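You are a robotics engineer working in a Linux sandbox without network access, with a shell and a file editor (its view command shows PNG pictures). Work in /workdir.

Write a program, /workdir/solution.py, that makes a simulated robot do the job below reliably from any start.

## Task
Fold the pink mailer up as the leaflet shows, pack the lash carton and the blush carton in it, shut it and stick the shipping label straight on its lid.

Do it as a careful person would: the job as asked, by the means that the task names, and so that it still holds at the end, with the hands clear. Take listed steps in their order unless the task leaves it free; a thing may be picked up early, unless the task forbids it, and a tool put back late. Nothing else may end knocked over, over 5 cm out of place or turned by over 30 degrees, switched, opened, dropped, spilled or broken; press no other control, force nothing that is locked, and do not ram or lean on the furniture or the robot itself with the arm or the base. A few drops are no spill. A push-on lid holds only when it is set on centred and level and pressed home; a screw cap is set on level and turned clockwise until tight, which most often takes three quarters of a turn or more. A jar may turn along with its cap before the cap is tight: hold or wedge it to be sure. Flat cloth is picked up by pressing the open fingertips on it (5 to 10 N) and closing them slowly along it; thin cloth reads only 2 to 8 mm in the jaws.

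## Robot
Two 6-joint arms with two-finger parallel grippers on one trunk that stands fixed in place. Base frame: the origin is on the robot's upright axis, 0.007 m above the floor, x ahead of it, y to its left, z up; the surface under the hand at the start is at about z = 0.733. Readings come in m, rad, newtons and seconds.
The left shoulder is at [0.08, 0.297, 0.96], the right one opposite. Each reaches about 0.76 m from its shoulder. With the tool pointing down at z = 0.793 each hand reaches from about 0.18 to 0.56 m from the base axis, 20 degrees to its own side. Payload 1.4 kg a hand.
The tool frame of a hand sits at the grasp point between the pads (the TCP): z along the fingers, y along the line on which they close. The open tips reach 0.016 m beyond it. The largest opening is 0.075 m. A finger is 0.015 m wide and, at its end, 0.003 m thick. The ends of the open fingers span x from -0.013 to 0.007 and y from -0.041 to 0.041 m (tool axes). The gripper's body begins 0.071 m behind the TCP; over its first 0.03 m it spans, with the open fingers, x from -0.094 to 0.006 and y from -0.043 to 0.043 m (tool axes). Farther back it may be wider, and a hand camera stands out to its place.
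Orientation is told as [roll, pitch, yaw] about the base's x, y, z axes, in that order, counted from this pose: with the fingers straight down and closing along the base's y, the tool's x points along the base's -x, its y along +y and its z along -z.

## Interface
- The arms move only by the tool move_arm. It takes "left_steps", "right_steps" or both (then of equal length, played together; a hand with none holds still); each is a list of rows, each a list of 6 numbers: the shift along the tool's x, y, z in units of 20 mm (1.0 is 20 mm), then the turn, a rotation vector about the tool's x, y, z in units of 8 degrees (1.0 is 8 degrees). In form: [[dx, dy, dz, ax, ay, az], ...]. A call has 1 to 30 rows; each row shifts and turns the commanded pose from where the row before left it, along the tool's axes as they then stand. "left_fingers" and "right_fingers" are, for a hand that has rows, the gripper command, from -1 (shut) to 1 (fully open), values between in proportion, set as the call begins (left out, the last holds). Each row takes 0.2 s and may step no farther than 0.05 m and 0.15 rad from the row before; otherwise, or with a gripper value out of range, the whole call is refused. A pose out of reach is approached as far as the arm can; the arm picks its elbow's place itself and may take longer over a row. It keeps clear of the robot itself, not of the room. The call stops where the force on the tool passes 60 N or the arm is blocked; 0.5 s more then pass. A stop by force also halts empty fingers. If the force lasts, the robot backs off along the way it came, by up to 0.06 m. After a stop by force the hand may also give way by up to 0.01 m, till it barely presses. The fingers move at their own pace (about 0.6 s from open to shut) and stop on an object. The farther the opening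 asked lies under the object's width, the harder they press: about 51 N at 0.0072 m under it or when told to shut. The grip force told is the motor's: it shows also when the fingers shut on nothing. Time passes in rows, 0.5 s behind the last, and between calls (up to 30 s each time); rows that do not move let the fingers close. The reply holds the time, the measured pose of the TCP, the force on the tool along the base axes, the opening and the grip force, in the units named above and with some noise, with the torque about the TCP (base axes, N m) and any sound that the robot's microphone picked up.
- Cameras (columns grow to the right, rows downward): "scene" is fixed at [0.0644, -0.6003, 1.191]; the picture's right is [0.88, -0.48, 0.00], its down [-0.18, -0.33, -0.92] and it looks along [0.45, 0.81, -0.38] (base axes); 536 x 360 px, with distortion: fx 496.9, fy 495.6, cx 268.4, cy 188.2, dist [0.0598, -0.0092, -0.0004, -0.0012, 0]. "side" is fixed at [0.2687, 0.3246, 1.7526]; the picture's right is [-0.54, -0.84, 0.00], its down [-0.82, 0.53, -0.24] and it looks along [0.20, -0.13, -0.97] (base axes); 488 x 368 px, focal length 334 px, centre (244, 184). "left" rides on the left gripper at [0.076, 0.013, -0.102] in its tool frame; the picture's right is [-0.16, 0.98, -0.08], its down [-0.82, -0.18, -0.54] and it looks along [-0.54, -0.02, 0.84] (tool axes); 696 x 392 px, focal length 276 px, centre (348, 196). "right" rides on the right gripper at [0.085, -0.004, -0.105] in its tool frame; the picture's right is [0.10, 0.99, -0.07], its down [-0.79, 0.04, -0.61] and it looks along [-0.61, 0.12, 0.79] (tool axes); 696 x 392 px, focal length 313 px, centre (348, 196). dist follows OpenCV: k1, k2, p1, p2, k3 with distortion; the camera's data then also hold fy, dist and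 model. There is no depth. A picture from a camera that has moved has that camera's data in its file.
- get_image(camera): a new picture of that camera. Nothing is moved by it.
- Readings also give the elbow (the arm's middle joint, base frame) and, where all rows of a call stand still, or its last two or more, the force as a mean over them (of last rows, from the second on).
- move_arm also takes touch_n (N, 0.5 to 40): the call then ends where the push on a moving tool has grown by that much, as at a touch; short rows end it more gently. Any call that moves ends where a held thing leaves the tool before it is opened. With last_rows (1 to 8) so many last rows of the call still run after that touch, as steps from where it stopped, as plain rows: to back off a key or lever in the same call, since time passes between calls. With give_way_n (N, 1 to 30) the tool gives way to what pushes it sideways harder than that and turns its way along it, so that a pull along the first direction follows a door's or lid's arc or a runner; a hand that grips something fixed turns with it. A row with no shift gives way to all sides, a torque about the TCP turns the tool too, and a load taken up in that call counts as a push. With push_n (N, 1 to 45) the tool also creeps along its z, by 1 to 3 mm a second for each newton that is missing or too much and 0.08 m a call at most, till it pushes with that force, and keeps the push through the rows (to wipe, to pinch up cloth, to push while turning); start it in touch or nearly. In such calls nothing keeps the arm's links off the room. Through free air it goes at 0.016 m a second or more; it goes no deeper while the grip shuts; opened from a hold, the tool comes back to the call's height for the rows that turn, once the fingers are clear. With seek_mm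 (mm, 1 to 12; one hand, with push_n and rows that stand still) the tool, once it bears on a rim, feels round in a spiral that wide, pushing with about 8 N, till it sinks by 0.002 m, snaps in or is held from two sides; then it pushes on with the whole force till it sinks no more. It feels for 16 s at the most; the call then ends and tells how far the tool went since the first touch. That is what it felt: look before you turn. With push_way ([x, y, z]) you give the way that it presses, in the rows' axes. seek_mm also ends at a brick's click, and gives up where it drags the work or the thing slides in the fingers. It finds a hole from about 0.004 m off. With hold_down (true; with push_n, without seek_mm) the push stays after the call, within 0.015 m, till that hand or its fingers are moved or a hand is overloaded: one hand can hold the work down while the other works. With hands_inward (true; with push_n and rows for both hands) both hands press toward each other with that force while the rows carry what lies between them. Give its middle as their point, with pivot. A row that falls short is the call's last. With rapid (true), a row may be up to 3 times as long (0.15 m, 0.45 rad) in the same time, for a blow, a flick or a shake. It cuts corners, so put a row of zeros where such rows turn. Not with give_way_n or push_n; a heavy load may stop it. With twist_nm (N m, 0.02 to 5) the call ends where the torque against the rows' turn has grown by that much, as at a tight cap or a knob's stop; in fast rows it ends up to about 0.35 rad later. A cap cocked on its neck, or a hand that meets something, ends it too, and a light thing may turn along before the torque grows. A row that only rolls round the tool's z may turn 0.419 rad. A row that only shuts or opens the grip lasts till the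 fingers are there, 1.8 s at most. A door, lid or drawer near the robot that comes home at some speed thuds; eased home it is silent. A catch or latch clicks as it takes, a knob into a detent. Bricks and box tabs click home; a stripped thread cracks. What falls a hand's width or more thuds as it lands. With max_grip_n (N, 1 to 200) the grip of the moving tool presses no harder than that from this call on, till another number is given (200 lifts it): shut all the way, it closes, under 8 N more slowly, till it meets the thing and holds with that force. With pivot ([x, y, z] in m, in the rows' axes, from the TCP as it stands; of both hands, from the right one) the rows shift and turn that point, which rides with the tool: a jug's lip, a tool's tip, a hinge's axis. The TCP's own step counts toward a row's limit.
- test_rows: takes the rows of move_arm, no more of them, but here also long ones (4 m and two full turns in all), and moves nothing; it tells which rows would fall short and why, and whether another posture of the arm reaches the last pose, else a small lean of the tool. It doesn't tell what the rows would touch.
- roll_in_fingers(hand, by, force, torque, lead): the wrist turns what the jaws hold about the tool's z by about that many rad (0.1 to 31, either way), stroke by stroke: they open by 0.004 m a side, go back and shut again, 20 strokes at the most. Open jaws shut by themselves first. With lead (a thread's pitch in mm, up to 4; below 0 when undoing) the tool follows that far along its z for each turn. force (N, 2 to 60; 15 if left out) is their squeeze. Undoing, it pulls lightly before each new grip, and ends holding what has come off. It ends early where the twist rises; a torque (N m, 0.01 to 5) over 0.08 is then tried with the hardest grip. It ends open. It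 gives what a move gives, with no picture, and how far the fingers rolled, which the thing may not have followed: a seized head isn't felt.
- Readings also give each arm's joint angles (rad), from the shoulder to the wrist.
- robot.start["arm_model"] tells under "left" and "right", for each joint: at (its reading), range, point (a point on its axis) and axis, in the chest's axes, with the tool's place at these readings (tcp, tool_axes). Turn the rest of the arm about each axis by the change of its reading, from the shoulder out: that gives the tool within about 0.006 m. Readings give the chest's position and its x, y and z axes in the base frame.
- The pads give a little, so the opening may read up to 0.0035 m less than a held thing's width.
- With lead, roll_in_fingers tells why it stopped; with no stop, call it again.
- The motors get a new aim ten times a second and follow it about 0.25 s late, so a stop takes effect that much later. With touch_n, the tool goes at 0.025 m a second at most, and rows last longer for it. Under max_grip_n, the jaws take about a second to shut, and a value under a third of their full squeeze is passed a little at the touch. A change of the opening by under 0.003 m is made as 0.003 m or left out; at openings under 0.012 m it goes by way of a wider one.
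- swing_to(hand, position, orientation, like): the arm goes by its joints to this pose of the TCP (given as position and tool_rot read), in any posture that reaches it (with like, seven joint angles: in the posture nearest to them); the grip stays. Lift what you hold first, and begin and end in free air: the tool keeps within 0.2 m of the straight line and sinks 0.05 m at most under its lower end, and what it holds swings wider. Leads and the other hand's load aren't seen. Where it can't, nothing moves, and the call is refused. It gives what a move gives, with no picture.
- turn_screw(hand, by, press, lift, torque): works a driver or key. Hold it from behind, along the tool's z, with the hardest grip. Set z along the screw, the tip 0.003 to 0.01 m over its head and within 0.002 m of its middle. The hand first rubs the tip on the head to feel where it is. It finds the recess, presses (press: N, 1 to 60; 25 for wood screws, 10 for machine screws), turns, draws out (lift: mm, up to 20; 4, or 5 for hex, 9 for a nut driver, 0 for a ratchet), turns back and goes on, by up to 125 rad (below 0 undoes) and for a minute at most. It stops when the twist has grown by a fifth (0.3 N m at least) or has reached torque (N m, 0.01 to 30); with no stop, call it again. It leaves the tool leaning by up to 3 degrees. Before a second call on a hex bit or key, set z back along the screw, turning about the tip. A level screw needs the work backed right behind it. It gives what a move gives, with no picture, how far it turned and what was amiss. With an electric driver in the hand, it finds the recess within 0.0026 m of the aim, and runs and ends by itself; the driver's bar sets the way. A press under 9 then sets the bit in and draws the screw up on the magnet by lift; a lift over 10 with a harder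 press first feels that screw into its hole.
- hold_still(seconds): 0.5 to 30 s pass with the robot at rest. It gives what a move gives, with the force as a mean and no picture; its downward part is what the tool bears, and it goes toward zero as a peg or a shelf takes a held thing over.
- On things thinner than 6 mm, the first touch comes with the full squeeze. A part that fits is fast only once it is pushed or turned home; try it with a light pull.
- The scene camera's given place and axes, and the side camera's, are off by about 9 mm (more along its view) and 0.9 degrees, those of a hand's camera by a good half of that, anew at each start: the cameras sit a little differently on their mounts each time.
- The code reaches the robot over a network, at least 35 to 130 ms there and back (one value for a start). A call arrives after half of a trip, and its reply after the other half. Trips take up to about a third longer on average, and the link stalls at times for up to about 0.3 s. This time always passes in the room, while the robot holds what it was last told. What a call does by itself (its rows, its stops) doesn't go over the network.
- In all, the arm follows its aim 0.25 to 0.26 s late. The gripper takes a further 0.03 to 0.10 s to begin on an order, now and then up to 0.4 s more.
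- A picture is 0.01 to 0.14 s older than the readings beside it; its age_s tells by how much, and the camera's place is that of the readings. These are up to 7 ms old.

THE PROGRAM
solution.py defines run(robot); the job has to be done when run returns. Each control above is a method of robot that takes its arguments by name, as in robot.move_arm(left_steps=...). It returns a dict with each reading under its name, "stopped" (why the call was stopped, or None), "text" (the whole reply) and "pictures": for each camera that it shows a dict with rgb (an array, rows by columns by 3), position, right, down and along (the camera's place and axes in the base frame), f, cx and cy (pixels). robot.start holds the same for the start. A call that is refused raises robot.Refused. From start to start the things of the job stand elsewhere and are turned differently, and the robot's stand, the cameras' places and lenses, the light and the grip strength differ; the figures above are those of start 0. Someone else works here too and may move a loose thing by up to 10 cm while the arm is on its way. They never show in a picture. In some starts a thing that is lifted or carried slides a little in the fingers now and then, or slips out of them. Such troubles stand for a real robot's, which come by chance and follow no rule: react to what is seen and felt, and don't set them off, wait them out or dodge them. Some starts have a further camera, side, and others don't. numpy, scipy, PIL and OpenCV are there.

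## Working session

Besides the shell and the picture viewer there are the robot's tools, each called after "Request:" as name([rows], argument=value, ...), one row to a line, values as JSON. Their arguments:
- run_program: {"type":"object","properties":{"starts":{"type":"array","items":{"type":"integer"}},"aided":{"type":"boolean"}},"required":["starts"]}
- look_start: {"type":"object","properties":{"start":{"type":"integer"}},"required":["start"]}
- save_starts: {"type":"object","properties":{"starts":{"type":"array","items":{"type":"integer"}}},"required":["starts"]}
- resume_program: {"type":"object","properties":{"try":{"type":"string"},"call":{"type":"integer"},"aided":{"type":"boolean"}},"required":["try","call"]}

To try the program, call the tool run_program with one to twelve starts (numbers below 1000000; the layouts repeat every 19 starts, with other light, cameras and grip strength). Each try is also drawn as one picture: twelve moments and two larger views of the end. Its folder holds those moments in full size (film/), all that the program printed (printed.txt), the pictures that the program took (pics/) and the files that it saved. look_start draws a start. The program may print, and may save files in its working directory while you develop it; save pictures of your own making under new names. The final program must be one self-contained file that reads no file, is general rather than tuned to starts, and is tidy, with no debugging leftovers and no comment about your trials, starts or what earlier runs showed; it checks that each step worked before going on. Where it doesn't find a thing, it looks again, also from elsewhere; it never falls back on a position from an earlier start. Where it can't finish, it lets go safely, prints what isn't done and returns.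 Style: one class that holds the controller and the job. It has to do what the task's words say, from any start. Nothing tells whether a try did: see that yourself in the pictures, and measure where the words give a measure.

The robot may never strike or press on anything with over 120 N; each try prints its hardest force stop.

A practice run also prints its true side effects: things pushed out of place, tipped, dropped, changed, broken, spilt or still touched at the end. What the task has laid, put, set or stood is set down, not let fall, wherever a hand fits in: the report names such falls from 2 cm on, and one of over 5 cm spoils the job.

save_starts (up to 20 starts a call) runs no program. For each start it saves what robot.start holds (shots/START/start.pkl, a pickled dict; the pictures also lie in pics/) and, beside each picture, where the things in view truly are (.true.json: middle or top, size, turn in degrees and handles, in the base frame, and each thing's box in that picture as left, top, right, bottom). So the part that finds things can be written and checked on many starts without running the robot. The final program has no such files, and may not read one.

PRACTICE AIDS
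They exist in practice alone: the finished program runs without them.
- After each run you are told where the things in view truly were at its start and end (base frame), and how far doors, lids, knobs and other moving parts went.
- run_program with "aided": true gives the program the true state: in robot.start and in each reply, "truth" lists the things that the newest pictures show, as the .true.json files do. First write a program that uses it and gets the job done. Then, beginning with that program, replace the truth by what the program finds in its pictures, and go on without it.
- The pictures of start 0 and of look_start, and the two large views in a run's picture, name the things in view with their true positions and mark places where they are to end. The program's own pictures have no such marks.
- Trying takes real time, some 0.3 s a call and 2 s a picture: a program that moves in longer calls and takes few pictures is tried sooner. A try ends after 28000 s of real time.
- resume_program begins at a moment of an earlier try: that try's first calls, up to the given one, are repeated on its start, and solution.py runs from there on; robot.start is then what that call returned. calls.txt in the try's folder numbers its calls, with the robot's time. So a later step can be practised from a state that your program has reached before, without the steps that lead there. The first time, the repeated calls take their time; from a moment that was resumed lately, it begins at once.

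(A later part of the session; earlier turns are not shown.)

```bash
cd /workdir && cp src/e_fold.py dev/e_fold_v3.py && python3 - <<'E'
s=open('src/e_fold.py').read()
a=s.index('    def raise_front_wall'); b=s.index('    def on_lid_corner')
new='''    def take_ear(self, wall, pitch):
        """Holds the floor down and pinches a wall's left ear; gives a function for path points that swing the wall."""
        way = PANELS[wall][1][1]
        self.hold_down("right", 0, 26, slant(32, 2), slant(90, -192), 25); status(self, "hold", "right")
        for _ in range(4):
            if self.prise("left", self.by_edge("left", -95, 82 * way), 52):
                if self.pinch("left", self.by_edge("left", -95, 90 * way, pitch), 52):
                    break
        else:
            raise RuntimeError("no ear")
        place, along = self.place_of("left"), unit(slant(48, 0) + [0, pitch, 0])
        return lambda angle, push=(0, 0, 0), back=0: self.near(
            "left", place - back * along, along, push=push, on=folded({wall: angle})[wall])

    def bend_back_wall(self, target):
        """Bends the back wall up a little by its left ear, and draws the blank by that ear to a pose."""
        ear = self.take_ear("back", self.robot.opt.get("pitch", -0.3))
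        self.move(left=[ear(15, (0, -0.5, 2)), ear(35, (0, -1, 1.5)), ear(58, (0, -1, 1)), ear(58, (0, 0, -3))]); status(self, 58, "left"); snap(self, "l")
        self.move(left=[ear(30, (0, 0, -1))])
        self.move(speed=200, right=self.rise("right", 80)); status(self, "free", "left")
        self.box = target
        self.move(speed=120, left=[ear(30)], right=[self.near("right", (-40, 26, 80), slant(32, 2), slant(90, -192))])
        self.settle("left", within=3); status(self, "drawn", "left")
        self.move(fingers={"left": 26}, left=[ear(30, back=back) for back in (0, 0, 0, 50)]); status(self, "off", "left")

    def raise_front_wall(self):
        """Pulls the front wall up by its left ear and takes it over with the right hand."""
        ear = self.take_ear("front", 0.45)
        self.move(left=[ear(15, (0, 0.5, 2)), ear(32, (0, 1, 1.5)), ear(52, (0, 1, 1)), ear(52, (0, 0, -3))]); status(self, 50, "left")
        self.move(fingers={"right": 34}, speed=200, right=self.rise("right", 80) + [self.on_front_wall("right", 56, back=66)]); status(self, "over", "left")
        self.move(speed=100, right=[self.on_front_wall("right", 50, back=55), self.on_front_wall("right", 50)]); snap(self, "f")
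        self.grip("right"); status(self, "pinch", "right")
        self.move(fingers={"left": 26}, left=[ear(50, back=back) for back in (0, 0, 0, 50)]); status(self, "off", "left")

    def raise_back_wall(self):
        """Swings the blank up by its lid, which creases the front wall; then takes the lid and creases the back wall."""
        lid = lambda *a, **k: self.on_lid("left", *a, **k)
        wall = lambda *a, **k: self.on_front_wall("right", *a, **k)
        low = lambda x, y, z: self.near("left", (x, y, z), slant(53, 5), pad=(0, 0, 36))
        self.move(fingers={"left": 72}, speed=200, right=[wall(35)],
                  left=[self.shifted("left", (-20, 0, 40)), low(-190, 150, 70), low(-175, 160, 14)]); status(self, "by", "left"); snap(self, "b")
        self.move(speed=100, left=[low(-96, 165, 14)]); status(self, "in", "left"); snap(self, "b")
        stages = ((50, 5, 8, 34, 1.2, -4, 27, 24), (70, 10, 26, 54, 1.4, 10, 22, 6),
                  (76, 15, 44, 74, 1.4, 22, 15, 6), (74, 15, 58, 90, 1.6, 30, 11, 6))
        pulls = [stage[4] * slant(180 + stage[3], 90) for stage in stages]
        for (front, lift, tilt, angle, _, dip, rake, gap), pull in zip(stages, pulls):
            self.move(fingers={"left": gap + 3}, left=[lid(angle, pull, 0, lift, tilt, dip, rake, gap)], right=[wall(front, -pull, lift=lift)]); status(self, "swung", "left", "right"); angle==54 and snap(self, "b",.8,(0,20,110))
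        self.grip("left"); status(self, "lid", "left", "right")
        depth = self.place_of("left")[0] + 96 + self.place_of("right")[0] + 45
        wing = lambda angle, pull, press, lift=0, tilt=0: lid(angle, (0, -pull, -press), depth, lift, tilt, 30, 11)
        self.move(left=[wing(90, 3, 3, 12, 45), wing(90, 3, 4, 8, 22), wing(88, 2, 4)],
                  right=[wall(angle, (0, pull, up), lift=z) for angle, pull, up, z in ((86, 3, 3, 12), (84, 3, 3, 8), (84, 1.5, -1, 0))]); status(self, "down", "left", "right"); snap(self, "l")
        self.move(left=[wing(84, 0.5, 7)], right=[wall(80)])
        self.move(fingers={"right": 30}, right=[wall(80, back=back) for back in (0, 0, 60)] + [self.stand_by("right")]); status(self, "off", "right")
        self.move(left=[wing(100, 1, 8), wing(115, 1, 7), wing(132, 0.5, 6)]); status(self, "over", "left"); snap(self, "f")
        self.note(self.robot.hold_still(seconds=5))
        self.move(left=[wing(120, 0, 3), wing(100, 0, 2), wing(80, 0, 1)]); status(self, "back", "left")

'''
open('src/e_fold.py','w').write(s[:a]+new+s[b:])
s=open('dev/e10.py').read()
s=s.replace('''j.look('left'); j.raise_front_wall()
    yield 'front',front''','''j.look('left'); j.bend_back_wall(P(j,'f',425,115,-3))
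    yield 'ajar',front
    yield 'front',j.raise_front_wall''')
open('dev/e10.py','w').write(s)
E
./m.sh n=9 k=3 clear=1 x=350 y=140 yaw=-100
```

```text
[3 6.6] hold r[ 3 29 6] F[ 0 1 27] w0.0  | 
[5 11.2] V True l[-137 82 34] F[-7 -1 1] w0.0  lbe=40 |  L.tip>table:5 L.tip>left_back_ear:6
[7 14.4] before l[-148 91 22] F[ 2 -1 1] w30.0  lbe=16 BENT{'l': 13} |  L.tip>left_back_ear:6
[8 15.3] in l[-129 92 23] F[-2 1 1] w30.1  lbe=19 BENT{'l': 12} |  L.pad>left_back_ear:1
[9 16.2] under l[-110 90 26] F[-6 8 -1] w30.1  lbe=38 BENT{'l': 10} |  L.pad>left_back_ear:2
[10 17.1] grip l[-115 90 22] F[ 3 -9 2] w2.5  lbe=46 BENT{'l': 9} |  L.pad>left_back_ear:11
[11 19.8] 58 l[-115 62 40] F[-1 10 -5] w2.8 box[-1 -4 -0] -1 bw=49 lbe=45 BENT{'l': 6} | R.tip>floor:32
[13 23.0] free l[-115 73 33] F[-1 2 -0] w2.4 box[ -9 -18 -0] -6 bw=24 lbe=45 | 
[14 24.5] drawn l[-116 74 37] F[ 1 -6 1] w2.4 box[-10 -16 2] -5 tilt1 bw=23 lbe=44 | 
[15 26.0] off l[-148 71 69] F[ 2 -4 -1] w26.0 box[ 6 -28 1] -3 tilt1 bw=18 lbe=22 | 
[16 26.0] seen box[ 6 -28 1] -3 tilt1 bw=18 lbe=22 | 
[17 28.7] hold r[ 1 26 6] F[-0 1 26] w0.0  bw=17 lbe=22 | 
[19 33.7] V True l[-136 -82 36] F[-8 -0 1] w0.0  bw=17 lbe=22 lfe=41 |  L.tip>table:6 L.tip>left_front_ear:6
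[21 37.1] before l[-147 -91 21] F[ 5 -1 2] w30.0  bw=17 lbe=22 lfe=17 |  L.tip>left_front_ear:3
[22 38.0] in l[-127 -91 20] F[-5 1 -2] w30.0  bw=17 lbe=22 lfe=17 |  L.pad>left_front_ear:0
[23 38.9] under l[-108 -89 27] F[-7 2 -2] w30.1  bw=17 lbe=21 lfe=38 |  L.pad>left_front_ear:2
[24 39.8] grip l[-115 -89 19] F[ 3 -2 3] w2.4  bw=17 lbe=21 lfe=42 |  L.pad>left_front_ear:8
[25 42.3] 50 l[-116 -62 38] F[ 1 -5 3] w2.4 box[-1 0 -0] -0 bw=17 fw=51 lbe=21 lfe=42 | 
[26 45.0] over l[-115 -60 37] F[-0 -1 3] w2.5 box[ 2 -0 0] -1 bw=16 fw=50 lbe=21 lfe=41 | 
[28 47.2] pinch r[ 45 -74 23] F[ 2 -1 1] w2.5 box[2 1 0] -1 bw=16 fw=50 lbe=21 lfe=41 | right_GUARD:99 R.pad>front:8
[29 48.7] off l[-146 -55 72] F[ 2 -2 -1] w26.0 box[-1 7 3] -1 tilt3 bw=16 fw=45 lbe=21 lfe=20 | L.pad>left_front_ear:1
[30 51.6] by l[-155 158 43] F[ 0 -3 0] w72.0 box[-0 7 3] -1 tilt3 bw=16 fw=31 lbe=21 lfe=19 BENT{'l': 10} | right_GUARD:99
[31 52.9] in l[-81 166 43] F[-0 -5 1] w72.0 box[7 9 3] -3 tilt3 bw=18 fw=31 lbe=21 lfe=19 BENT{'l': 8} | L.pad>left_wing:1
[32 54.4] swung l[-91 151 93] F[-4 6 -2] w27.1 r[ 51 -64 32] F[ 2 -1 -1] w2.5 box[12 14 18] -5 tilt8 bw=29 fw=56 lbe=21 lfe=19 llw=6 | right_GUARD:99 L.pad>left_wing:2
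[33 55.5] swung l[-104 112 155] F[ 0 -2 -3] w9.1 r[ 52 -55 39] F[ 3 -2 -0] w2.5 box[11 8 41] -5 tilt31 bw=29 fw=99 lbe=21 lfe=19 llw=4 | L.pad>left_wing:4
[34 56.6] swung l[-103 52 210] F[-4 6 -0] w9.2 r[ 44 -59 46] F[ 2 -2 -0] w2.5 box[ 0 -12 59] -1 tilt47 bw=31 fw=121 lbe=21 lfe=15 llw=7 low=-5 | L.pad>left_wing:4
[35 57.7] swung l[-97 -7 237] F[-3 5 2] w9.1 r[ 44 -60 45] F[-1 1 0] w2.5 box[ -2 -23 65] 0 tilt59 bw=34 fw=132 lbe=21 lfe=6 llw=4 l=3 | L.pad>left_wing:2 L.fing>left_wing:1
[36 58.6] lid l[-99 -5 235] F[-2 3 -0] w2.4 r[ 44 -65 43] F[ 0 -1 -0] w2.5 box[ -2 -30 64] 1 tilt60 bw=30 fw=133 lbe=21 lfe=5 llw=10 | L.pad>left_wing:9
[37 60.3] down l[-101 57 124] F[ 1 -2 3] w2.4 r[ 42 -64 30] F[ 2 -3 2] w2.5 box[-5 -6 0] 2 bw=82 fw=84 lbe=21 lfe=13 llw=9 l=6 | 
[39 64.3] off r[200 -12 147] F[-0 -2 -2] w30.0 box[-5 -6 -0] 2 bw=76 fw=76 lbe=21 lfe=14 llw=9 l=8 | R.pad>front:0
[40 66.6] over l[-99 -28 94] F[-3 -0 9] w2.4 box[-5 -5 -0] -1 bw=129 fw=71 lbe=4 lfe=14 llw=11 l=4 | 
[42 73.7] back l[-101 76 124] F[ 2 -6 -1] w1.2 box[ 5 14 1] 11 tilt1 bw=77 fw=71 lbe=16 lfe=14 l=3 | 
[43 73.7] seen box[ 5 14 1] 11 tilt1 bw=77 fw=71 lbe=16 lfe=14 l=3 | 
took 10 s
```

```bash
cd /workdir && python3 - <<'E'
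s=open('src/e_fold.py').read()
a=s.index('        place, along = self.place_of("left"), unit(slant(48'); b=s.index('    def bend_back_wall')
s=s[:a]+'''        grasp = invert(self.box) @ self.tip("left")

        def point(angle, push=(0, 0, 0), back=0):
            tip = folded({wall: angle})[wall] @ grasp @ pose((0, 0, -back))
            return spot(self.box, tip[:3, 3], tip[:3, :3], push)
        return point

'''+s[b:]
s=s.replace(' right=[wall(35)],\n','\n').replace('"pitch", -0.3','"pitch", -0.2')
open('src/e_fold.py','w').write(s)
s=open('grid.py').read()
s=s.replace("    return ' '.join('%.0f'%A[k]","    f+=re.findall(r'seen (box\\[.*?\\] \\S+)',t)[-1:]\n    return ' '.join('%.0f'%A[k]")
open('grid.py','w').write(s)
E
./b.sh 99; cp solution.py st/sol.py; cat > t35.py <<'E'
from grid import *
grid(None,['back'],dict(k=1,clear=1),x=[320,390,450],y=[0,110,220],yaw=[-125,-105,-90,-75])
E
time python3 t35.py
```

```text
320 0 -125 | 19 lB21 L.cam>table box[19 -9 -0] 3
320 0 -105 | 23 box[15 -8 -0] 3
320 0 -90 | 23 box[15 -8 -0] 3
320 0 -75 | 21 box[15 -9 -0] 3
320 110 -125 | 19 lB19 L.cam>table box[ 20 -10 -0] 3
320 110 -105 | 23 box[16 -8 -0] 3
320 110 -90 | 23 box[17 -9 0] 6
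320 110 -75 | 22 box[ 16 -11 -0] 5
320 220 -125 | 19 lB23 L.cam>table box[21 -8 -0] 3
320 220 -105 | 22 lB13 L.cam>table box[ 18 -11 -0] 5
320 220 -90 | 23 box[ 16 -11 -0] 5
320 220 -75 | 23 box[ 16 -11 -0] 5
390 0 -125 | 0 lB13 ERR command <move <pinch <take_ear <bend_bac("the left hand can't reach [551.  73. 767.]")
390 0 -105 | 0 lB15 ERR take_ear <bend_back_wall <front ('no ear')
390 0 -90 | 22 lB28 box[15 -9 -0] 3
390 0 -75 | 22 box[15 -8 -0] 3
390 110 -125 | 0 ERR command <move <pinch <take_ear <bend_bac("the left hand can't reach [551. 183. 767.]")
390 110 -105 | 20 lB24 L.cam>table box[ 18 -10 -0] 3
390 110 -90 | 23 box[ 17 -10 -0] 5
390 110 -75 | 23 box[ 16 -11 -0] 5
390 220 -125 | 0 ERR command <move <pinch <take_ear <bend_bac("the left hand can't reach [551. 293. 767.]")
390 220 -105 | 18 lB24 L.cam>table box[21 -9 0] 4
390 220 -90 | 21 lB13 L.cam>table box[ 20 -10 -0] 6
390 220 -75 | 23 box[ 17 -10 -0] 5
450 0 -125 | 0 lB25 L.wrist>R.j5 ERR command <move <pinch <take_ear <bend_bac("the left hand can't reach [609.  78. 772.]")
450 0 -105 | 13 lB27 L.cam>left_inner L.cam>table box[13 -6 13] 6
450 0 -90 | 21 lB28 L.cam>table box[14 -7 -0] 1
450 0 -75 | 21 box[15 -8 -0] 4
450 110 -125 | 0 lB18 ERR command <move <pinch <take_ear <bend_bac("the left hand can't reach [609. 186. 770.]")
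450 110 -105 | 0 lB27 ERR command <move <pinch <take_ear <bend_bac("the left hand can't reach [575. 231. 760.]")
450 110 -90 | 20 lB28 L.cam>table box[ 20 -10 -0] 4
450 110 -75 | 22 box[ 16 -11 -0] 5
450 220 -125 | 0 lB15 ERR command <move <pinch <take_ear <bend_bac("the left hand can't reach [609. 296. 770.]")
450 220 -105 | 0 lB8 rB9 ERR command <move <pinch <take_ear <bend_bac("the left hand can't reach [576. 343. 767.]")
450 220 -90 | 18 lB26 rB12 L.cam>table box[ 21 -11 0] 6
450 220 -75 | 21 lB26 rB17 L.cam>table box[ 18 -10 -0] 6
real	1m2.654s
user	1m59.451s
sys	0m0.332s
```

```bash
cd /workdir && cat t31.py; ls v | tail -30; python3 - <<'E'
import pickle
for n in range(19):
    s=pickle.load(open(f'/workdir/shots/{n}/start.pkl','rb')); print(n,{k:(v['rgb'].shape[:2],[round(x,2) for x in v['position']],round(v['f'])) for k,v in s['pictures'].items()})
E
```

```text
from opt import *
import rep,pickle
I=[]
for n in range(19):
    s=pickle.load(open(f'shots/{n}/start.pkl','rb')); T=rep.layout(n); j=J(true_box(T)); im=np.zeros((200,320,3),np.uint8); best=np.zeros((200,320))
    for c in ('scene','right','left','side'):
        if c not in s['pictures']: continue
        v=dict(s['pictures'][c]); v['eye']=camera_pose(v); a,seen=j.top_view(v,v['rgb'],j.table); w=seen*np.minimum(a.max(2),110+(c=='side')+(c=='left')*.5).astype(float); m=w>best; im[m]=a[m]; best[m]=w[m]
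    P=lambda p:tuple(np.int32([(p[1]+800)/5,p[0]/5]))
    im=im[...,::-1].copy()
    for k,t in T.items():
        if 'mailer' in k or 'size' not in t: continue
        F=level_pose(*np.array(t['centre'])*1e3,t['yaw']*DEG); h=np.array(t['size'])*500
        cv2.polylines(im,[np.array([P(p) for p in carry(F,[(a*h[0],b*h[1],0) for a,b in((1,1),(1,-1),(-1,-1),(-1,1))])])],True,(255,0,0))
    cv2.polylines(im,[np.array([P(p) for p in carry(BX(440,40,0),np.c_[OUTLINE,OUTLINE[:,0]*0])])],True,(0,0,255))
    cv2.circle(im,P((60,300)),120,(0,160,0))
    im=im[::-1,::-1][10:180,5:305].copy(); cv2.putText(im,str(n),(3,165),0,.5,(0,255,255),2); I.append(im)
rep.sheet(I,'v/a.png',5)
a.png
b.png
lab.png
lefts.png
rect.png
rep.png
rights.png
s0_left.png
s0_right.png
s0_scene.png
s0_side.png
scenes.png
sides.png
0 {'scene': ((360, 536), [np.float64(0.06), np.float64(-0.6), np.float64(1.19)], 497), 'right': ((392, 696), [np.float64(0.19), np.float64(0.0), np.float64(1.05)], 313), 'left': ((392, 696), [np.float64(0.23), np.float64(0.27), np.float64(1.05)], 276), 'side': ((368, 488), [np.float64(0.27), np.float64(0.32), np.float64(1.75)], 334)}
1 {'scene': ((360, 536), [np.float64(0.27), np.float64(-0.92), np.float64(1.21)], 482), 'right': ((392, 696), [np.float64(0.23), np.float64(-0.12), np.float64(1.07)], 278), 'left': ((392, 696), [np.float64(0.23), np.float64(0.14), np.float64(1.07)], 267), 'side': ((368, 488), [np.float64(0.67), np.float64(0.11), np.float64(1.82)], 364)}
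2 {'scene': ((360, 536), [np.float64(0.69), np.float64(-0.83), np.float64(1.21)], 478), 'right': ((392, 696), [np.float64(0.29), np.float64(-0.47), np.float64(1.05)], 308), 'left': ((392, 696), [np.float64(0.23), np.float64(0.26), np.float64(1.06)], 265), 'side': ((368, 488), [np.float64(0.1), np.float64(-0.19), np.float64(1.76)], 387)}
3 {'scene': ((360, 536), [np.float64(0.36), np.float64(-0.88), np.float64(1.06)], 502), 'right': ((392, 696), [np.float64(0.25), np.float64(-0.08), np.float64(1.05)], 300), 'left': ((392, 696), [np.float64(0.24), np.float64(0.23), np.float64(1.05)], 278), 'side': ((368, 488), [np.float64(0.17), np.float64(-0.15), np.float64(2.13)], 500)}
4 {'scene': ((360, 536), [np.float64(0.04), np.float64(-0.67), np.float64(1.05)], 482), 'right': ((392, 696), [np.float64(0.18), np.float64(-0.06), np.float64(1.06)], 327), 'left': ((392, 696), [np.float64(0.23), np.float64(0.24), np.float64(1.08)], 280), 'side': ((368, 488), [np.float64(0.05), np.float64(-0.18), np.float64(2.02)], 506)}
5 {'scene': ((360, 536), [np.float64(0.28), np.float64(-0.76), np.float64(1.2)], 465), 'right': ((392, 696), [np.float64(0.24), np.float64(-0.07), np.float64(1.05)], 292), 'left': ((392, 696), [np.float64(0.24), np.float64(0.24), np.float64(1.11)], 312), 'side': ((368, 488), [np.float64(0.57), np.float64(0.16), np.float64(1.76)], 338)}
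6 {'scene': ((360, 536), [np.float64(-0.06), np.float64(-0.81), np.float64(1.3)], 468), 'right': ((392, 696), [np.float64(0.26), np.float64(-0.2), np.float64(1.06)], 265), 'left': ((392, 696), [np.float64(0.2), np.float64(0.44), np.float64(1.12)], 313), 'side': ((368, 488), [np.float64(0.31), np.float64(0.03), np.float64(1.88)], 319)}
7 {'scene': ((360, 536), [np.float64(0.2), np.float64(-0.73), np.float64(1.23)], 492), 'right': ((392, 696), [np.float64(0.19), np.float64(-0.06), np.float64(1.06)], 264), 'left': ((392, 696), [np.float64(0.25), np.float64(0.26), np.float64(1.06)], 285), 'side': ((368, 488), [np.float64(0.26), np.float64(-0.0), np.float64(1.77)], 408)}
8 {'scene': ((360, 536), [np.float64(0.05), np.float64(-0.8), np.float64(1.25)], 478), 'right': ((392, 696), [np.float64(0.19), np.float64(-0.07), np.float64(1.1)], 297), 'left': ((392, 696), [np.float64(0.23), np.float64(0.14), np.float64(1.06)], 313), 'side': ((368, 488), [np.float64(0.74), np.float64(-0.21), np.float64(1.8)], 331)}
9 {'scene': ((360, 536), [np.float64(0.15), np.float64(-0.64), np.float64(1.17)], 497), 'right': ((392, 696), [np.float64(0.24), np.float64(-0.1), np.float64(1.05)], 263), 'left': ((392, 696), [np.float64(0.2), np.float64(0.58), np.float64(1.06)], 322), 'side': ((368, 488), [np.float64(0.27), np.float64(0.33), np.float64(1.77)], 384)}
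10 {'scene': ((360, 536), [np.float64(0.16), np.float64(-0.74), np.float64(1.11)], 473), 'right': ((392, 696), [np.float64(0.19), np.float64(0.01), np.float64(1.06)], 266), 'left': ((392, 696), [np.float64(0.2), np.float64(0.3), np.float64(1.06)], 288), 'side': ((368, 488), [np.float64(0.0), np.float64(-0.16), np.float64(2.08)], 506)}
11 {'scene': ((360, 536), [np.float64(0.69), np.float64(-0.71), np.float64(1.17)], 474), 'right': ((392, 696), [np.float64(0.19), np.float64(0.0), np.float64(1.06)], 276), 'left': ((392, 696), [np.float64(0.19), np.float64(0.29), np.float64(1.09)], 266), 'side': ((368, 488), [np.float64(-0.03), np.float64(-0.21), np.float64(2.13)], 506)}
12 {'scene': ((360, 536), [np.float64(0.05), np.float64(-0.87), np.float64(1.23)], 478), 'right': ((392, 696), [np.float64(0.23), np.float64(-0.14), np.float64(1.08)], 293), 'left': ((392, 696), [np.float64(0.18), np.float64(0.47), np.float64(1.09)], 267), 'side': ((368, 488), [np.float64(0.1), np.float64(0.03), np.float64(1.82)], 369)}
13 {'scene': ((360, 536), [np.float64(0.21), np.float64(-0.65), np.float64(1.15)], 473), 'right': ((392, 696), [np.float64(0.19), np.float64(-0.03), np.float64(1.05)], 289), 'left': ((392, 696), [np.float64(0.21), np.float64(0.28), np.float64(1.09)], 278), 'side': ((368, 488), [np.float64(0.22), np.float64(-0.03), np.float64(1.74)], 403)}
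14 {'scene': ((360, 536), [np.float64(0.22), np.float64(-0.74), np.float64(1.1)], 478), 'right': ((392, 696), [np.float64(0.18), np.float64(-0.07), np.float64(1.09)], 265), 'left': ((392, 696), [np.float64(0.13), np.float64(0.51), np.float64(1.12)], 304), 'side': ((368, 488), [np.float64(0.24), np.float64(0.33), np.float64(1.76)], 378)}
15 {'scene': ((360, 536), [np.float64(0.15), np.float64(-0.75), np.float64(1.06)], 478), 'right': ((392, 696), [np.float64(0.18), np.float64(-0.06), np.float64(1.06)], 292), 'left': ((392, 696), [np.float64(0.24), np.float64(0.23), np.float64(1.12)], 318), 'side': ((368, 488), [np.float64(0.04), np.float64(-0.05), np.float64(2.09)], 506)}
16 {'scene': ((360, 536), [np.float64(0.53), np.float64(-0.89), np.float64(1.21)], 482), 'right': ((392, 696), [np.float64(0.21), np.float64(-0.43), np.float64(1.06)], 282), 'left': ((392, 696), [np.float64(0.23), np.float64(0.25), np.float64(1.06)], 285), 'side': ((368, 488), [np.float64(0.14), np.float64(-0.14), np.float64(1.81)], 430)}
17 {'scene': ((360, 536), [np.float64(0.5), np.float64(-0.75), np.float64(1.28)], 414), 'right': ((392, 696), [np.float64(0.24), np.float64(-0.1), np.float64(1.06)], 276), 'left': ((392, 696), [np.float64(0.28), np.float64(0.25), np.float64(1.06)], 273), 'side': ((368, 488), [np.float64(0.15), np.float64(0.1), np.float64(2.1)], 506)}
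18 {'scene': ((360, 536), [np.float64(0.13), np.float64(-0.92), np.float64(1.25)], 478), 'right': ((392, 696), [np.float64(0.24), np.float64(-0.24), np.float64(1.11)], 306), 'left': ((392, 696), [np.float64(0.29), np.float64(0.48), np.float64(1.05)], 316), 'side': ((368, 488), [np.float64(0.52), np.float64(-0.12), np.float64(1.89)], 312)}
```

```bash
cd /workdir && sed -i 's/BX(440,40,0)/BX(360,110,3)/' t31.py && python3 t31.py
```

```text
(no output)
```

View /workdir/v/a.png

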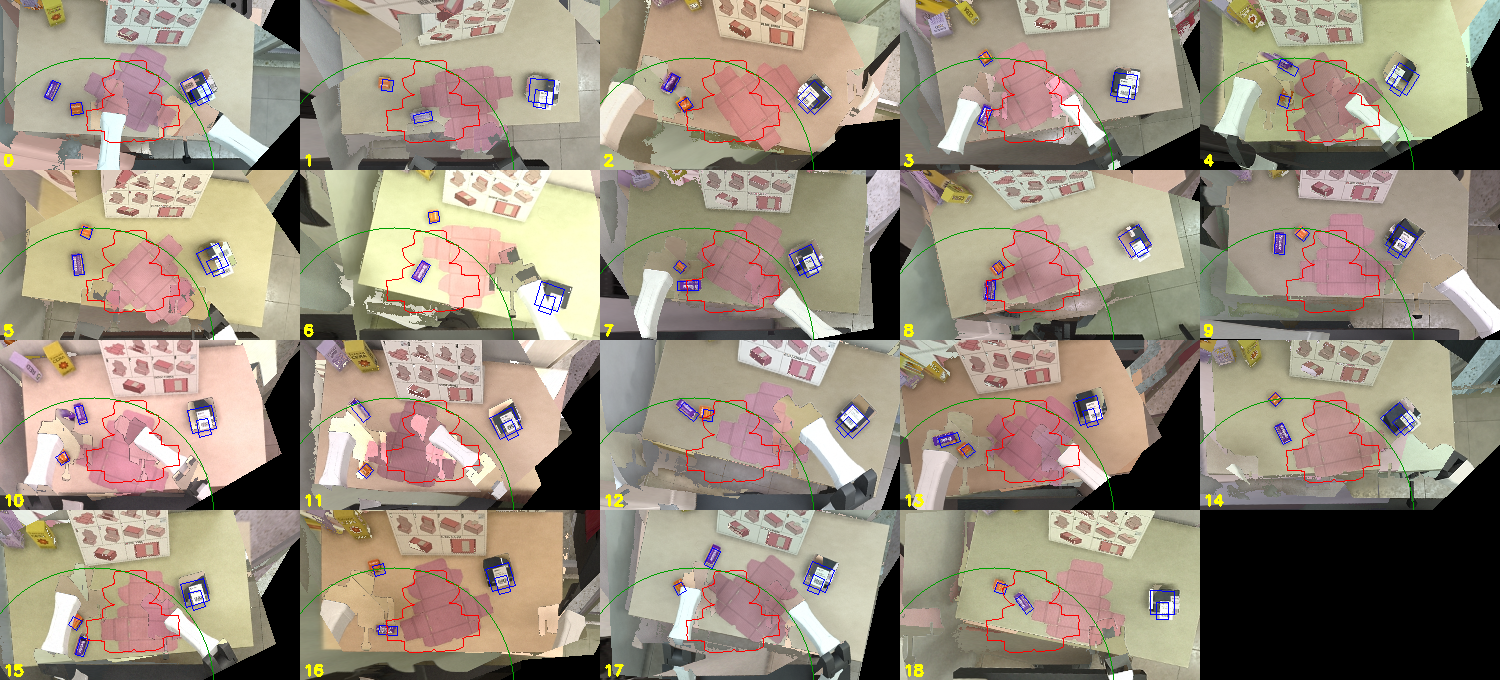

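```bash
cd /workdir && python3 - <<'E'
s=open('src/e_fold.py').read()
h='''        self.hold_down("right", 0, 26, slant(32, 2), slant(90, -192), 25); status(self, "hold", "right")\n'''
s=s.replace(h,'')
s=s.replace('''"""Holds the floor down and pinches a wall's left ear;''','''"""Pinches a wall's left ear;''')
a=s.index('    def hold_down'); b=s.index('    def let_go')
s=s[:a]+'''    def on_floor(self, z, press=0):
        return self.near("right", (0, 26, z), slant(32, 2), slant(90, -192), (0, 0, -press))

    def hold_floor(self):
        """Presses the mailer's floor on the table with the right hand's shut fingers."""
        self.move(fingers={"right": 0}, speed=200, right=[self.on_floor(z) for z in (60, 10, 4)] + [self.on_floor(4, 25)]); status(self, "hold", "right")

'''+s[b:]
s=s.replace('''        ear = self.take_ear("back"''','''        self.hold_floor()
        ear = self.take_ear("back"''')
s=s.replace('right=self.rise("right", 80)); status(self, "free"','right=[self.on_floor(4), self.on_floor(60)]); status(self, "free"')
s=s.replace('right=[self.near("right", (-40, 26, 80), slant(32, 2), slant(90, -192))]','right=[self.on_floor(60)]')
s=s.replace('''status(self, "drawn", "left")\n''','''status(self, "drawn", "left")\n        self.hold_floor()\n''')
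open('src/e_fold.py','w').write(s)
E
./m.sh n=9 k=3 clear=1 x=350 y=100 yaw=-82 | tail -n +7 | cut -c1-170; cp solution.py st/sol.py; cat > t35.py <<'E'
from grid import *
grid('back',['front','back','right front ear','right back ear','right outer','right top'],dict(k=4,clear=1,x=350,y=100,yaw=-82),rx=[400,425,450],ry=[90,160,230],rd=[-10,-2])
E
time python3 t35.py
```

```text
[11 19.4] 58 l[-115 60 40] F[-1 2 3] w2.4  bw=58 lbe=42 | 
[13 22.6] free l[-114 76 34] F[-0 -0 1] w2.4 box[ 0 -1 -0] -0 bw=30 lbe=42 | 
[14 24.1] drawn l[-115 77 36] F[ 1 -6 1] w2.4 box[0 0 1] 1 tilt1 bw=30 lbe=41 | 
[15 26.4] hold r[-2 24 6] F[-1 0 26] w0.0 box[ 1 1 -0] 0 bw=30 lbe=42 | 
[16 27.9] off l[-149 68 65] F[ 2 -2 -1] w26.0 box[ 1 1 -0] 0 bw=22 lbe=20 |  L.pad>left_back_ear:1
[17 27.9] seen box[ 1 1 -0] 0 bw=22 lbe=20 | 
[19 32.9] V True l[-136 -82 36] F[-8 -1 1] w0.0  bw=22 lbe=20 lfe=41 |  L.tip>table:5 L.tip>left_front_ear:6
[21 36.3] before l[-147 -91 21] F[ 5 -2 2] w30.0  bw=22 lbe=20 lfe=17 |  L.tip>left_front_ear:3
[22 37.2] in l[-127 -91 20] F[-5 2 -2] w30.0  bw=22 lbe=20 lfe=17 |  L.pad>left_front_ear:0
[23 38.1] under l[-108 -89 27] F[-7 2 -2] w30.1  bw=21 lbe=20 lfe=38 |  L.pad>left_front_ear:2
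[24 39.0] grip l[-114 -89 19] F[ 3 -2 3] w2.3  bw=21 lbe=20 lfe=42 |  L.pad>left_front_ear:8
[25 41.5] 50 l[-116 -62 38] F[ 1 -5 3] w2.4  bw=21 fw=51 lbe=20 lfe=42 | 
[26 44.2] over l[-115 -62 38] F[-0 -1 3] w2.5 box[ 2 -1 -0] -1 bw=21 fw=51 lbe=20 lfe=42 | 
[28 46.4] pinch r[ 45 -74 22] F[ 1 -1 1] w2.5 box[2 0 0] -1 bw=21 fw=50 lbe=20 lfe=41 | R.pad>front:7
[29 47.9] off l[-145 -55 72] F[ 2 -3 -1] w26.0 box[0 7 3] -1 tilt3 bw=22 fw=45 lbe=20 lfe=20 | L.pad>left_front_ear:1
[30 50.8] by l[-155 158 43] F[ 0 -3 0] w72.0 box[-0 7 4] -1 tilt4 bw=21 fw=44 lbe=20 lfe=19 BENT{'l': 13} | 
[31 52.1] in l[-81 166 43] F[-0 -5 1] w72.0 box[ 3 10 4] -2 tilt4 bw=23 fw=44 lbe=20 lfe=19 BENT{'l': 11} | L.pad>left_wing:2
[32 53.6] swung l[-90 151 94] F[-4 7 -2] w27.1 r[ 49 -63 34] F[-1 0 -0] w2.5 box[10 14 18] -4 tilt5 bw=35 fw=53 lbe=19 lfe=19 llw=5 BENT{'l': 5} | L.pad>left_wing:3
[33 54.7] swung l[-101 111 156] F[ 1 -2 -3] w9.2 r[ 49 -55 42] F[ 3 -2 -0] w2.5 box[ 9 9 40] -4 tilt27 bw=35 fw=95 lbe=19 lfe=19 llw=6 | L.pad>left_wing:5
[34 55.8] swung l[-103 52 210] F[-4 6 -0] w9.2 r[ 43 -59 49] F[ 3 -3 1] w2.6 box[ 0 -9 61] -1 tilt44 bw=36 fw=118 lbe=19 lfe=17 llw=6 low=-5 | L.pad>left_wing:5 L.fing>le
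[35 56.9] swung l[-99 -6 236] F[-5 5 2] w9.1 r[ 43 -59 47] F[-1 1 0] w2.5 box[ -1 -20 67] 0 tilt57 bw=39 fw=129 lbe=19 lfe=9 llw=4 low=-3 | L.fing>left_wing:2 L.pad>left_
[36 57.8] lid l[-100 -4 235] F[-2 3 -0] w2.4 r[ 44 -65 44] F[ 1 -1 0] w2.5 box[ -1 -28 65] 1 tilt59 bw=33 fw=132 lbe=19 lfe=7 llw=10 | L.fing>left_wing:1 L.pad>left_wing:
[37 59.5] down l[-104 57 122] F[ 1 -2 2] w2.2 r[ 43 -63 29] F[ 1 -2 2] w2.5 box[-3 -5 0] 2 bw=83 fw=84 lbe=19 lfe=13 llw=9 l=5 | 
[39 63.5] off r[199 -11 151] F[ 1 -5 -1] w30.0 box[ 5 -2 -0] 11 bw=72 fw=71 lbe=19 lfe=14 l=10 | 
[40 65.8] over l[-100 -26 102] F[-2 1 10] w2.3 box[ -6 -26 1] -4 bw=110 fw=69 lbe=17 lfe=14 llw=14 l=24 | 
[42 72.9] back l[-104 76 124] F[ 2 -7 -1] w2.3 box[5 9 4] 11 tilt3 bw=69 fw=68 lbe=15 lfe=14 l=9 | 
[43 72.9] seen box[5 9 4] 11 tilt3 bw=69 fw=68 lbe=15 lfe=14 l=9 | 
took 11 s
400 90 -10 | 70 75 89 89 89 37 rG@upright box[-0 -2 -0] -0
400 90 -2 | 67 73 18 80 0 35 box[ 3 -7 -0] 0
400 160 -10 | 81 78 89 90 90 54 rG@upright box[ 2 -3 0] 0
400 160 -2 | 81 79 89 90 90 60 box[ 1 -0 -0] 0
400 230 -10 | 80 78 89 90 90 55 lB12 R.j5>tuck box[ 1 -1 -0] -0
400 230 -2 | 81 80 90 90 90 61 lB8 box[ 2 1 -0] -0
425 90 -10 | 81 78 89 90 90 56 box[ 1 -2 -0] 0
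425 90 -2 | 68 73 18 80 0 35 box[ 2 -6 -0] 0
425 160 -10 | 81 79 89 90 90 60 lB9 box[ 2 -0 -0] -0
425 160 -2 | 81 79 89 90 90 60 box[ 1 -0 -0] 0
425 230 -10 | 85 76 77 93 0 3 lB14 R.j5>tuck box[ 13 -11 -0] -0
425 230 -2 | 81 80 90 90 90 64 lB10 box[ 2 2 -0] -0
450 90 -10 | 81 79 89 90 90 59 lB8 box[ 1 -1 -0] -0
450 90 -2 | 81 78 89 90 90 57 box[ 1 -2 -0] 0
450 160 -10 | 80 78 89 90 90 56 lB12 R.j5>tuck box[ 1 -1 -0] -0
450 160 -2 | 81 79 89 90 90 58 box[ 1 0 -0] 0
450 230 -10 | 75 83 54 87 0 4 lB16 rB10 R.j5>tuck box[ 16 -11 -0] -1
450 230 -2 | 79 78 89 89 89 54 lB11 rB14 R.j5>tuck box[ 0 -1 0] -0
real	1m23.389s
user	2m39.196s
sys	0m0.351s
```

```bash
cd /workdir && python3 - <<'E'
s=open('src/e_fold.py').read()
s=s.replace('left=[wing(84, 0.5, 7)], right=[wall(80)]','left=[wing(68, 0.5, 5)], right=[wall(80)]')
s=s.replace('[wing(100, 1, 8), wing(115','[wing(84, 0.5, 7), wing(100, 1, 8), wing(115')
open('src/e_fold.py','w').write(s)
E
./m.sh n=9 k=3 clear=1 x=350 y=100 yaw=-82 | tail -n 7 | cut -c1-200; cp solution.py st/sol.py; cat > t35.py <<'E'
from grid import *
grid(None,['front','back','lid'],dict(k=3,clear=1,x=350,y=100,yaw=-82),fx=[415,440,465],fy=[30,90,150],fd=[-8,0,8])
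grid('back',['front','back','right front ear','right back ear','right outer','right top'],dict(k=4,clear=1,x=350,y=100,yaw=-82),rx=[405,440],ry=[60,110,170,230],rd=[-10,-2])
E
time python3 t35.py
```

```text
[36 57.8] lid l[-100 -4 235] F[-2 3 -0] w2.4 r[ 44 -65 44] F[ 1 -1 0] w2.5 box[ -1 -28 65] 1 tilt59 bw=33 fw=132 lbe=19 lfe=7 llw=10 | L.fing>left_wing:1 L.pad>left_wing:11
[37 59.5] down l[-104 57 122] F[ 1 -2 2] w2.2 r[ 43 -63 29] F[ 1 -2 2] w2.5 box[-3 -5 0] 2 bw=83 fw=84 lbe=19 lfe=13 llw=9 l=5 | 
[39 63.9] off r[199 -11 151] F[ 1 -5 -1] w30.0 box[6 1 0] 7 bw=60 fw=72 lbe=19 lfe=14 llw=8 l=8 BENT{'l': 3} | 
[40 66.8] over l[-98 -27 102] F[-2 1 10] w2.4 box[ -2 -30 0] -4 bw=106 fw=70 lbe=18 lfe=14 llw=13 l=28 | 
[42 73.9] back l[-104 76 124] F[ 2 -7 -1] w2.3 box[7 9 4] 12 tilt3 bw=66 fw=67 lbe=15 lfe=14 l=11 | 
[43 73.9] seen box[7 9 4] 12 tilt3 bw=66 fw=67 lbe=15 lfe=14 l=11 | 
took 11 s
415 30 -8 | 70 67 12 lB12 box[7 4 2] 10
415 30 0 | 67 68 13 box[ 8 -1 -0] 7
415 30 8 | 67 49 30 lG@50 lG@before lG@grip lG@in lG@under box[ 10 -16 1] 11
415 90 -8 | 68 78 1 lB15 box[ 3 17 1] 11
415 90 0 | 69 65 14 box[8 1 1] 11
415 90 8 | 69 63 18 lG@50 lG@before lG@grip lG@in lG@under box[10 -7 0] 8
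415 150 -8 | 71 74 5 lB20 box[ 1 14 3] 9
415 150 0 | 66 66 12 lB12 box[1 7 3] 11
415 150 8 | 68 58 23 lG@before lG@grip lG@in lG@under box[ 3 -3 2] 11
440 30 -8 | 66 79 1 lB17 box[ 8 15 1] 10
440 30 0 | 69 57 20 box[14 -5 3] 11
440 30 8 | 69 57 22 box[ 7 -12 2] 9
440 90 -8 | 68 66 11 lB19 box[6 5 4] 11
440 90 0 | 67 67 12 lB11 box[4 5 4] 11
440 90 8 | 67 47 32 box[ 11 -16 2] 11
440 150 -8 | 71 73 6 lB23 box[ 6 14 3] 9
440 150 0 | 67 70 9 lB16 box[ 1 10 2] 11
440 150 8 | 66 64 16 box[ 5 -1 2] 8
465 30 -8 | 66 66 13 lB21 box[ 4 -1 1] 8
465 30 0 | 67 75 5 lB12 box[11 10 0] 10
465 30 8 | 67 61 19 box[ 9 -5 0] 10
465 90 -8 | 69 69 8 lB24 box[5 7 4] 8
465 90 0 | 67 73 7 lB15 box[ 8 10 1] 11
465 90 8 | 66 60 19 box[ 9 -7 1] 11
465 150 -8 | 69 71 7 lB27 box[ 6 14 5] 8
465 150 0 | 69 70 8 lB20 box[2 8 2] 8
465 150 8 | 70 64 16 lB11 box[2 1 0] 9
405 60 -10 | 63 73 89 89 89 37 rG@upright box[ 0 -3 -0] -0
405 60 -2 | 67 67 20 79 1 37 box[ 4 -11 -0] 0
405 110 -10 | 81 73 89 89 89 41 rG@upright box[-0 -4 -0] -0
405 110 -2 | 63 73 89 89 89 37 box[ 1 -3 -0] 0
405 170 -10 | 81 72 89 89 89 40 lB8 box[ 1 -4 -0] 0
405 170 -2 | 81 74 89 89 89 42 box[ 0 -3 -0] -0
405 230 -10 | 81 72 89 89 89 39 lB13 box[ 0 -2 -0] -0
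405 230 -2 | 81 73 89 89 89 42 lB8 box[ 1 -2 -0] 0
440 60 -10 | 63 72 89 89 89 37 box[ 0 -2 -0] -0
440 60 -2 | 62 73 89 89 89 37 box[ 0 -2 -0] 0
440 110 -10 | 81 73 89 89 89 41 lB8 box[ 0 -3 -0] -0
440 110 -2 | 81 74 89 89 89 43 box[ 1 -3 -0] -0
440 170 -10 | 81 73 89 89 89 40 lB11 box[ 0 -2 -0] -0
440 170 -2 | 81 74 89 89 89 43 box[ 1 -2 -0] -0
440 230 -10 | 79 76 89 89 89 49 lB15 R.j5>tuck box[ 3 -2 -0] 0
440 230 -2 | 81 74 89 89 89 43 lB11 rB11 box[ 0 -2 -0] -0
real	3m36.707s
user	6m43.683s
sys	0m0.617s
```

```bash
cd /workdir && python3 - <<'E'
s=open('src/e_fold.py').read()
s=s.replace('''left=[ear(30, back=back) for back in (0, 0, 0, 50)]); status(self, "off", "left")
''','''left=[ear(30, back=back) for back in (0, 0, 0, 50)]); status(self, "off", "left")
        flatten = lambda x, z, press=0: self.near("left", (x, 90 - z / 2.5, z), slant(10, 0) + [0, 0.15, 0], push=(0, 0, -press))
        self.move(fingers={"left": 0}, left=[flatten(-130, 65), flatten(-132, 30), flatten(-134, 5, 4), flatten(-134, 5, 4)]); status(self, "flat", "left")
''')
s=s.replace('left=[wing(68, 0.5, 5)]','left=[wing(76, 0.5, 6)]').replace('[wing(84, 0.5, 7), wing(100, 1, 8), wing(115, 1, 7)','[wing(86, 1, 8), wing(100, 2, 9), wing(115, 2, 8)')
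open('src/e_fold.py','w').write(s)
E
./m.sh n=9 k=3 clear=1 x=350 y=100 yaw=-82 | grep -E "flat|seen|down|over l|back l|off r" | cut -c1-200; cp solution.py st/sol.py; cat > t35.py <<'E'
from grid import *
grid(None,['front','back','lid'],dict(k=3,clear=1,x=350,y=100,yaw=-82),fx=[420,460],fy=[30,150],fd=[-4,4])
E
time python3 t35.py
```

```text
[17 30.4] flat l[-134 82  5] F[ 0 -7 5] w0.0 box[ 1 1 -0] 0 bw=6 |  L.tip>left_back_ear:5
[18 30.4] seen box[ 1 1 -0] 0 bw=6 | 
[27 46.3] over l[-115 -62 38] F[-0 -1 3] w2.4 box[ 2 -1 0] -1 bw=19 fw=51 lbe=14 lfe=42 | 
[38 61.6] down l[-105 56 122] F[ 1 -2 2] w2.5 r[ 43 -64 29] F[ 1 -2 2] w2.5 box[-4 -6 0] 2 bw=82 fw=84 lbe=15 lfe=13 llw=9 l=5 | 
[40 65.8] off r[199 -11 151] F[ 1 -5 -1] w30.0 box[ 4 -10 -0] 6 bw=64 fw=72 lbe=15 lfe=14 llw=6 l=9 | R.pad>front:1
[41 68.3] over l[-97 -27 102] F[-1 1 10] w2.5 box[ 0 -26 0] -3 bw=109 fw=70 lbe=14 lfe=14 llw=12 l=25 | 
[43 75.4] back l[-104 77 125] F[ 2 -7 -1] w2.5 box[6 8 3] 10 tilt3 bw=68 fw=70 lbe=14 lfe=14 l=9 | 
[44 75.4] seen box[6 8 3] 10 tilt3 bw=68 fw=70 lbe=14 lfe=14 l=9 | 
420 30 -4 | 69 61 17 lB8 box[13 -7 1] 9
420 30 4 | 67 80 0 box[ 7 11 -0] 6
420 150 -4 | 68 78 1 lB17 box[ 1 19 1] 11
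420 150 4 | 69 74 6 lB8 box[ 5 12 1] 11
460 30 -4 | 69 68 12 lB16 box[12 1 1] 9
460 30 4 | 68 59 19 box[10 -2 2] 12
460 150 -4 | 67 76 5 lB23 box[ 1 19 3] 12
460 150 4 | 67 63 16 lB15 box[6 3 1] 11
real	0m43.004s
user	1m23.635s
sys	0m0.225s
```

```bash
cd /workdir && cat >> dev/devlib.py <<'E'
def contacts(j):
    import mujoco
    r=j.robot.rep; f=np.zeros(6); o=[]
    for i in range(r.d.ncon):
        mujoco.mj_contactForce(r.m,r.d,i,f); a,b=sorted(r.gn[x] for x in r.d.contact.geom[i])
        if f[0]>.2 and a[1]!='.': o.append(f'{a}/{b}{carry(invert(j.box),r.d.contact.pos[i]*1e3).round()}{j.box[:3,:3].T@r.d.contact.frame[i].reshape(3,3).T@f[:3]}')
    dprint('      ',*o)
E
python3 - <<'E'
s=open('src/e_fold.py').read()
s=s.replace('''        self.move(left=[wing(86, 1, 8), wing(100, 2, 9), wing(115, 2, 8), wing(132, 0.5, 6)]); status(self, "over", "left"); snap(self, "f")''','''        for p in [wing(86, 1, 8), wing(100, 2, 9), wing(115, 2, 8), wing(132, 0.5, 6)]: self.move(left=[p]); status(self, "over", "left"); snap(self, "L t"); contacts(self)''')
open('/tmp/e_fold.py','w').write(s)
E
cp src/e_fold.py /tmp/keep.py; cp /tmp/e_fold.py src/e_fold.py; ./m.sh front n=9 k=1 nokeep=1 clear=1 x=350 y=100 yaw=-82 | tail -13; cp /tmp/keep.py src/e_fold.py
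```

```text
[8 61.6] down l[-104 57 122] F[ 1 -2 2] w1.3 r[ 43 -63 29] F[ 1 -2 2] w2.5 box[-3 -5 0] 2 bw=82 fw=84 lbe=15 lfe=13 llw=10 l=5 | 
[10 65.8] off r[199 -11 151] F[ 1 -5 -1] w30.0 box[ 3 0 -0] 10 bw=66 fw=70 lbe=15 lfe=14 l=9 | R.pad>front:1
[11 66.7] over l[-104 62 121] F[-2 6 7] w2.2 box[3 2 2] 10 tilt1 bw=75 fw=70 lbe=15 lfe=14 l=10 | 
       floor/table[-84. -71.  -0.][-0.2  0.4  1.4] left outer/table[-83. -73.  -0.][-0.1  0.2  0.8] left outer/table[-104.   41.   -0.][-1.   2.2  7.5]
[12 67.6] over l[-105 31 123] F[-3 3 10] w1.5 box[-0 2 7] 9 tilt4 bw=92 fw=70 lbe=16 lfe=14 low=4 l=7 | 
       floor/table[-87. -69.  -0.][0.  0.4 1.3] left outer/table[-87. -71.  -0.][0.1 0.3 1. ] left outer/table[-106.   44.   -0.][-0.1  0.5  4.6] left outer/table[-168.   33.   -0.][-0.1  0.2  0.7] left top/table[-168.   29.   -0.
[13 68.7] over l[-103  2 116] F[-2 2 10] w2.3 box[ -7 -15 4] -0 tilt2 bw=101 fw=69 lbe=15 lfe=14 llw=10 l=14 | 
       left outer/table[-168.  -73.   -0.][ 0.4 -0.3  1.5] left top/table[-168.  -69.   -0.][ 0.3 -0.2  1. ] left top/table[-168.   39.   -0.][ 0.2 -0.2  0.9] left back ear/left outer[-152.   26.    3.][ 0.6  1.  -3.9]
[14 69.8] over l[-101 -27 99] F[-2 0 10] w2.5 box[ -8 -18 1] -4 bw=119 fw=68 lbe=10 lfe=14 llw=14 l=15 | 
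       floor/table[94. 31. -0.][-0.2 -0.2  0.9] left outer/table[-165.   52.   -0.][-0.1 -0.2  1.6] left outer/table[-173.  -64.   -0.][-0.3 -0.2  1.5] left top/table[-165.   47.   -0.][-0.1 -0.1  1.1] left top/table[-173.  -60.  
[16 76.9] back l[-105 76 124] F[ 2 -7 -1] w2.1 box[ 4 14 4] 12 tilt2 bw=73 fw=68 lbe=14 lfe=14 l=5 | 
[17 76.9] seen box[ 4 14 4] 12 tilt2 bw=73 fw=68 lbe=14 lfe=14 l=5 | 
took 5 s
```

```bash
cd /workdir && python3 - <<'E'
s=open('src/e_fold.py').read()
a=s.index('        flatten = lambda'); b=s.index('\n    def raise_front_wall')
s=s[:a]+s[b:]
a=s.index('        self.move(left=[wing(76, 0.5, 6)]'); b=s.index('    def on_lid_corner')
s=s[:a]+'''        corner = lambda *a, **k: self.on_lid_corner("left", *a, **k)
        self.move(left=[wing(78, 1, 1)], right=[wall(84, (0, 0, -6))])
        self.move(fingers={"left": 14}, speed=60, left=[wing(80, 1, 0), corner(80, pull=1, back=25), corner(80, pull=1, back=-4)]); status(self, "deep", "left", "right")
        self.move(fingers={"left": 0}, squeeze=200, left=[corner(80, pull=1), corner(80, 0, 3, 1), corner(80, 0, 7, 1)], right=[wall(80)]); status(self, "grip", "left", "right")
        self.move(fingers={"right": 30}, right=[wall(80, back=back) for back in (0, 0, 60)] + [self.stand_by("right")]); status(self, "off", "right")
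        self.move(left=[corner(100, 2, 10, 2), corner(115, 2, 10, 2), corner(132, 2, 8, 1)]); status(self, "over", "left"); snap(self, "f")
        self.note(self.robot.hold_still(seconds=5))
        self.move(left=[corner(120, 0, 3), corner(100, 0, 2), corner(82, 0, 1)]); status(self, "back", "left")

'''+s[b:]
open('src/e_fold.py','w').write(s)
s=open('dev/e10.py').read()
s=s.replace("(j.hold_lid('left'),j.carry_box","(j.carry_box")
open('dev/e10.py','w').write(s)
E
./m.sh n=9 k=4 clear=1 x=350 y=100 yaw=-82 | tail -13 | cut -c1-200; cp solution.py st/sol.py; time python3 t35.py
```

```text
[34 55.8] swung l[-103 52 210] F[-4 6 -0] w9.2 r[ 43 -59 49] F[ 3 -3 1] w2.6 box[ 0 -9 61] -1 tilt44 bw=36 fw=118 lbe=19 lfe=17 llw=6 low=-5 | L.pad>left_wing:5 L.fing>left_wing:0
[35 56.9] swung l[-99 -6 236] F[-5 5 2] w9.1 r[ 43 -59 47] F[-1 1 0] w2.5 box[ -1 -20 67] 0 tilt57 bw=39 fw=129 lbe=19 lfe=9 llw=4 low=-3 | L.fing>left_wing:2 L.pad>left_wing:3
[36 57.8] lid l[-100 -4 235] F[-2 3 -0] w2.4 r[ 44 -65 44] F[ 1 -1 0] w2.5 box[ -1 -28 65] 1 tilt59 bw=33 fw=132 lbe=19 lfe=7 llw=10 | L.fing>left_wing:1 L.pad>left_wing:11
[37 59.5] down l[-104 57 122] F[ 1 -2 2] w2.2 r[ 43 -63 29] F[ 1 -2 2] w2.5 box[-3 -5 0] 2 bw=83 fw=84 lbe=19 lfe=13 llw=9 l=5 | 
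[39 62.3] deep l[-86 84 137] F[-3 -6 -1] w14.1 r[ 44 -62 29] F[ 0 -1 7] w2.5 box[ 1 -2 5] -1 tilt5 bw=69 fw=90 lbe=19 lfe=13 l=3 BENT{'l': 4} | L.fin>left_wing:1 L.pad>left_wing:3 L.fin>tuck:3
[40 63.4] grip l[-84 84 129] F[-2 4 5] w2.6 r[ 44 -62 29] F[-1 1 1] w2.5 box[ 2 -1 0] -1 bw=75 fw=81 lbe=19 lfe=13 llw=3 l=6 tf=-4 | L.fin>tuck:4 L.pad>left_wing:7 L.pad>lid:17
[41 66.7] off r[199 -11 151] F[ 1 -5 -1] w30.0 box[ 6 -10 -0] -2 bw=73 fw=75 lbe=19 lfe=14 llw=3 l=7 tf=-3 | L.fin>tuck:4 R.pad>front:0
[42 69.2] over l[-74 -45 97] F[-3 -1 13] w2.6 box[ 15 -15 -0] -1 bw=135 fw=71 lbe=3 lfe=14 llw=3 l=-4 | L.fin>tuck:4
[44 76.3] back l[-79 75 133] F[ 1 -10 -3] w2.6 box[ 4 -8 2] -3 tilt1 bw=77 fw=71 lbe=14 lfe=14 llw=3 l=3 | L.fin>tuck:4
[45 76.3] seen box[ 4 -8 2] -3 tilt1 bw=77 fw=71 lbe=14 lfe=14 llw=3 l=3 | 
[47 79.5] hold l[-81 68 131] F[-2 2 11] w2.6 box[ 3 -9 0] -3 bw=80 fw=70 lbe=14 lfe=14 llw=3 l=6 BENT{'l': 5} | L.fin>tuck:4
[48 79.5] seen box[ 3 -9 0] -3 bw=80 fw=70 lbe=14 lfe=14 llw=3 l=6 | 
took 11 s
420 30 -4 | 69 79 3 lB8 box[ 8 -6 1] -2
420 30 4 | 68 80 2 box[ 8 -6 0] -2
420 150 -4 | 71 72 10 lB17 box[ 8 -5 3] -1
420 150 4 | 69 77 5 lB8 box[ 4 -6 1] -2
460 30 -4 | 68 82 1 lB16 box[ 7 -3 2] -4
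460 30 4 | 69 79 3 box[ 8 -6 0] -2
460 150 -4 | 71 80 7 lB23 box[9 6 3] 0
460 150 4 | 69 81 1 lB15 box[ 4 -3 0] -3
real	0m43.750s
user	1m21.781s
sys	0m0.183s
```

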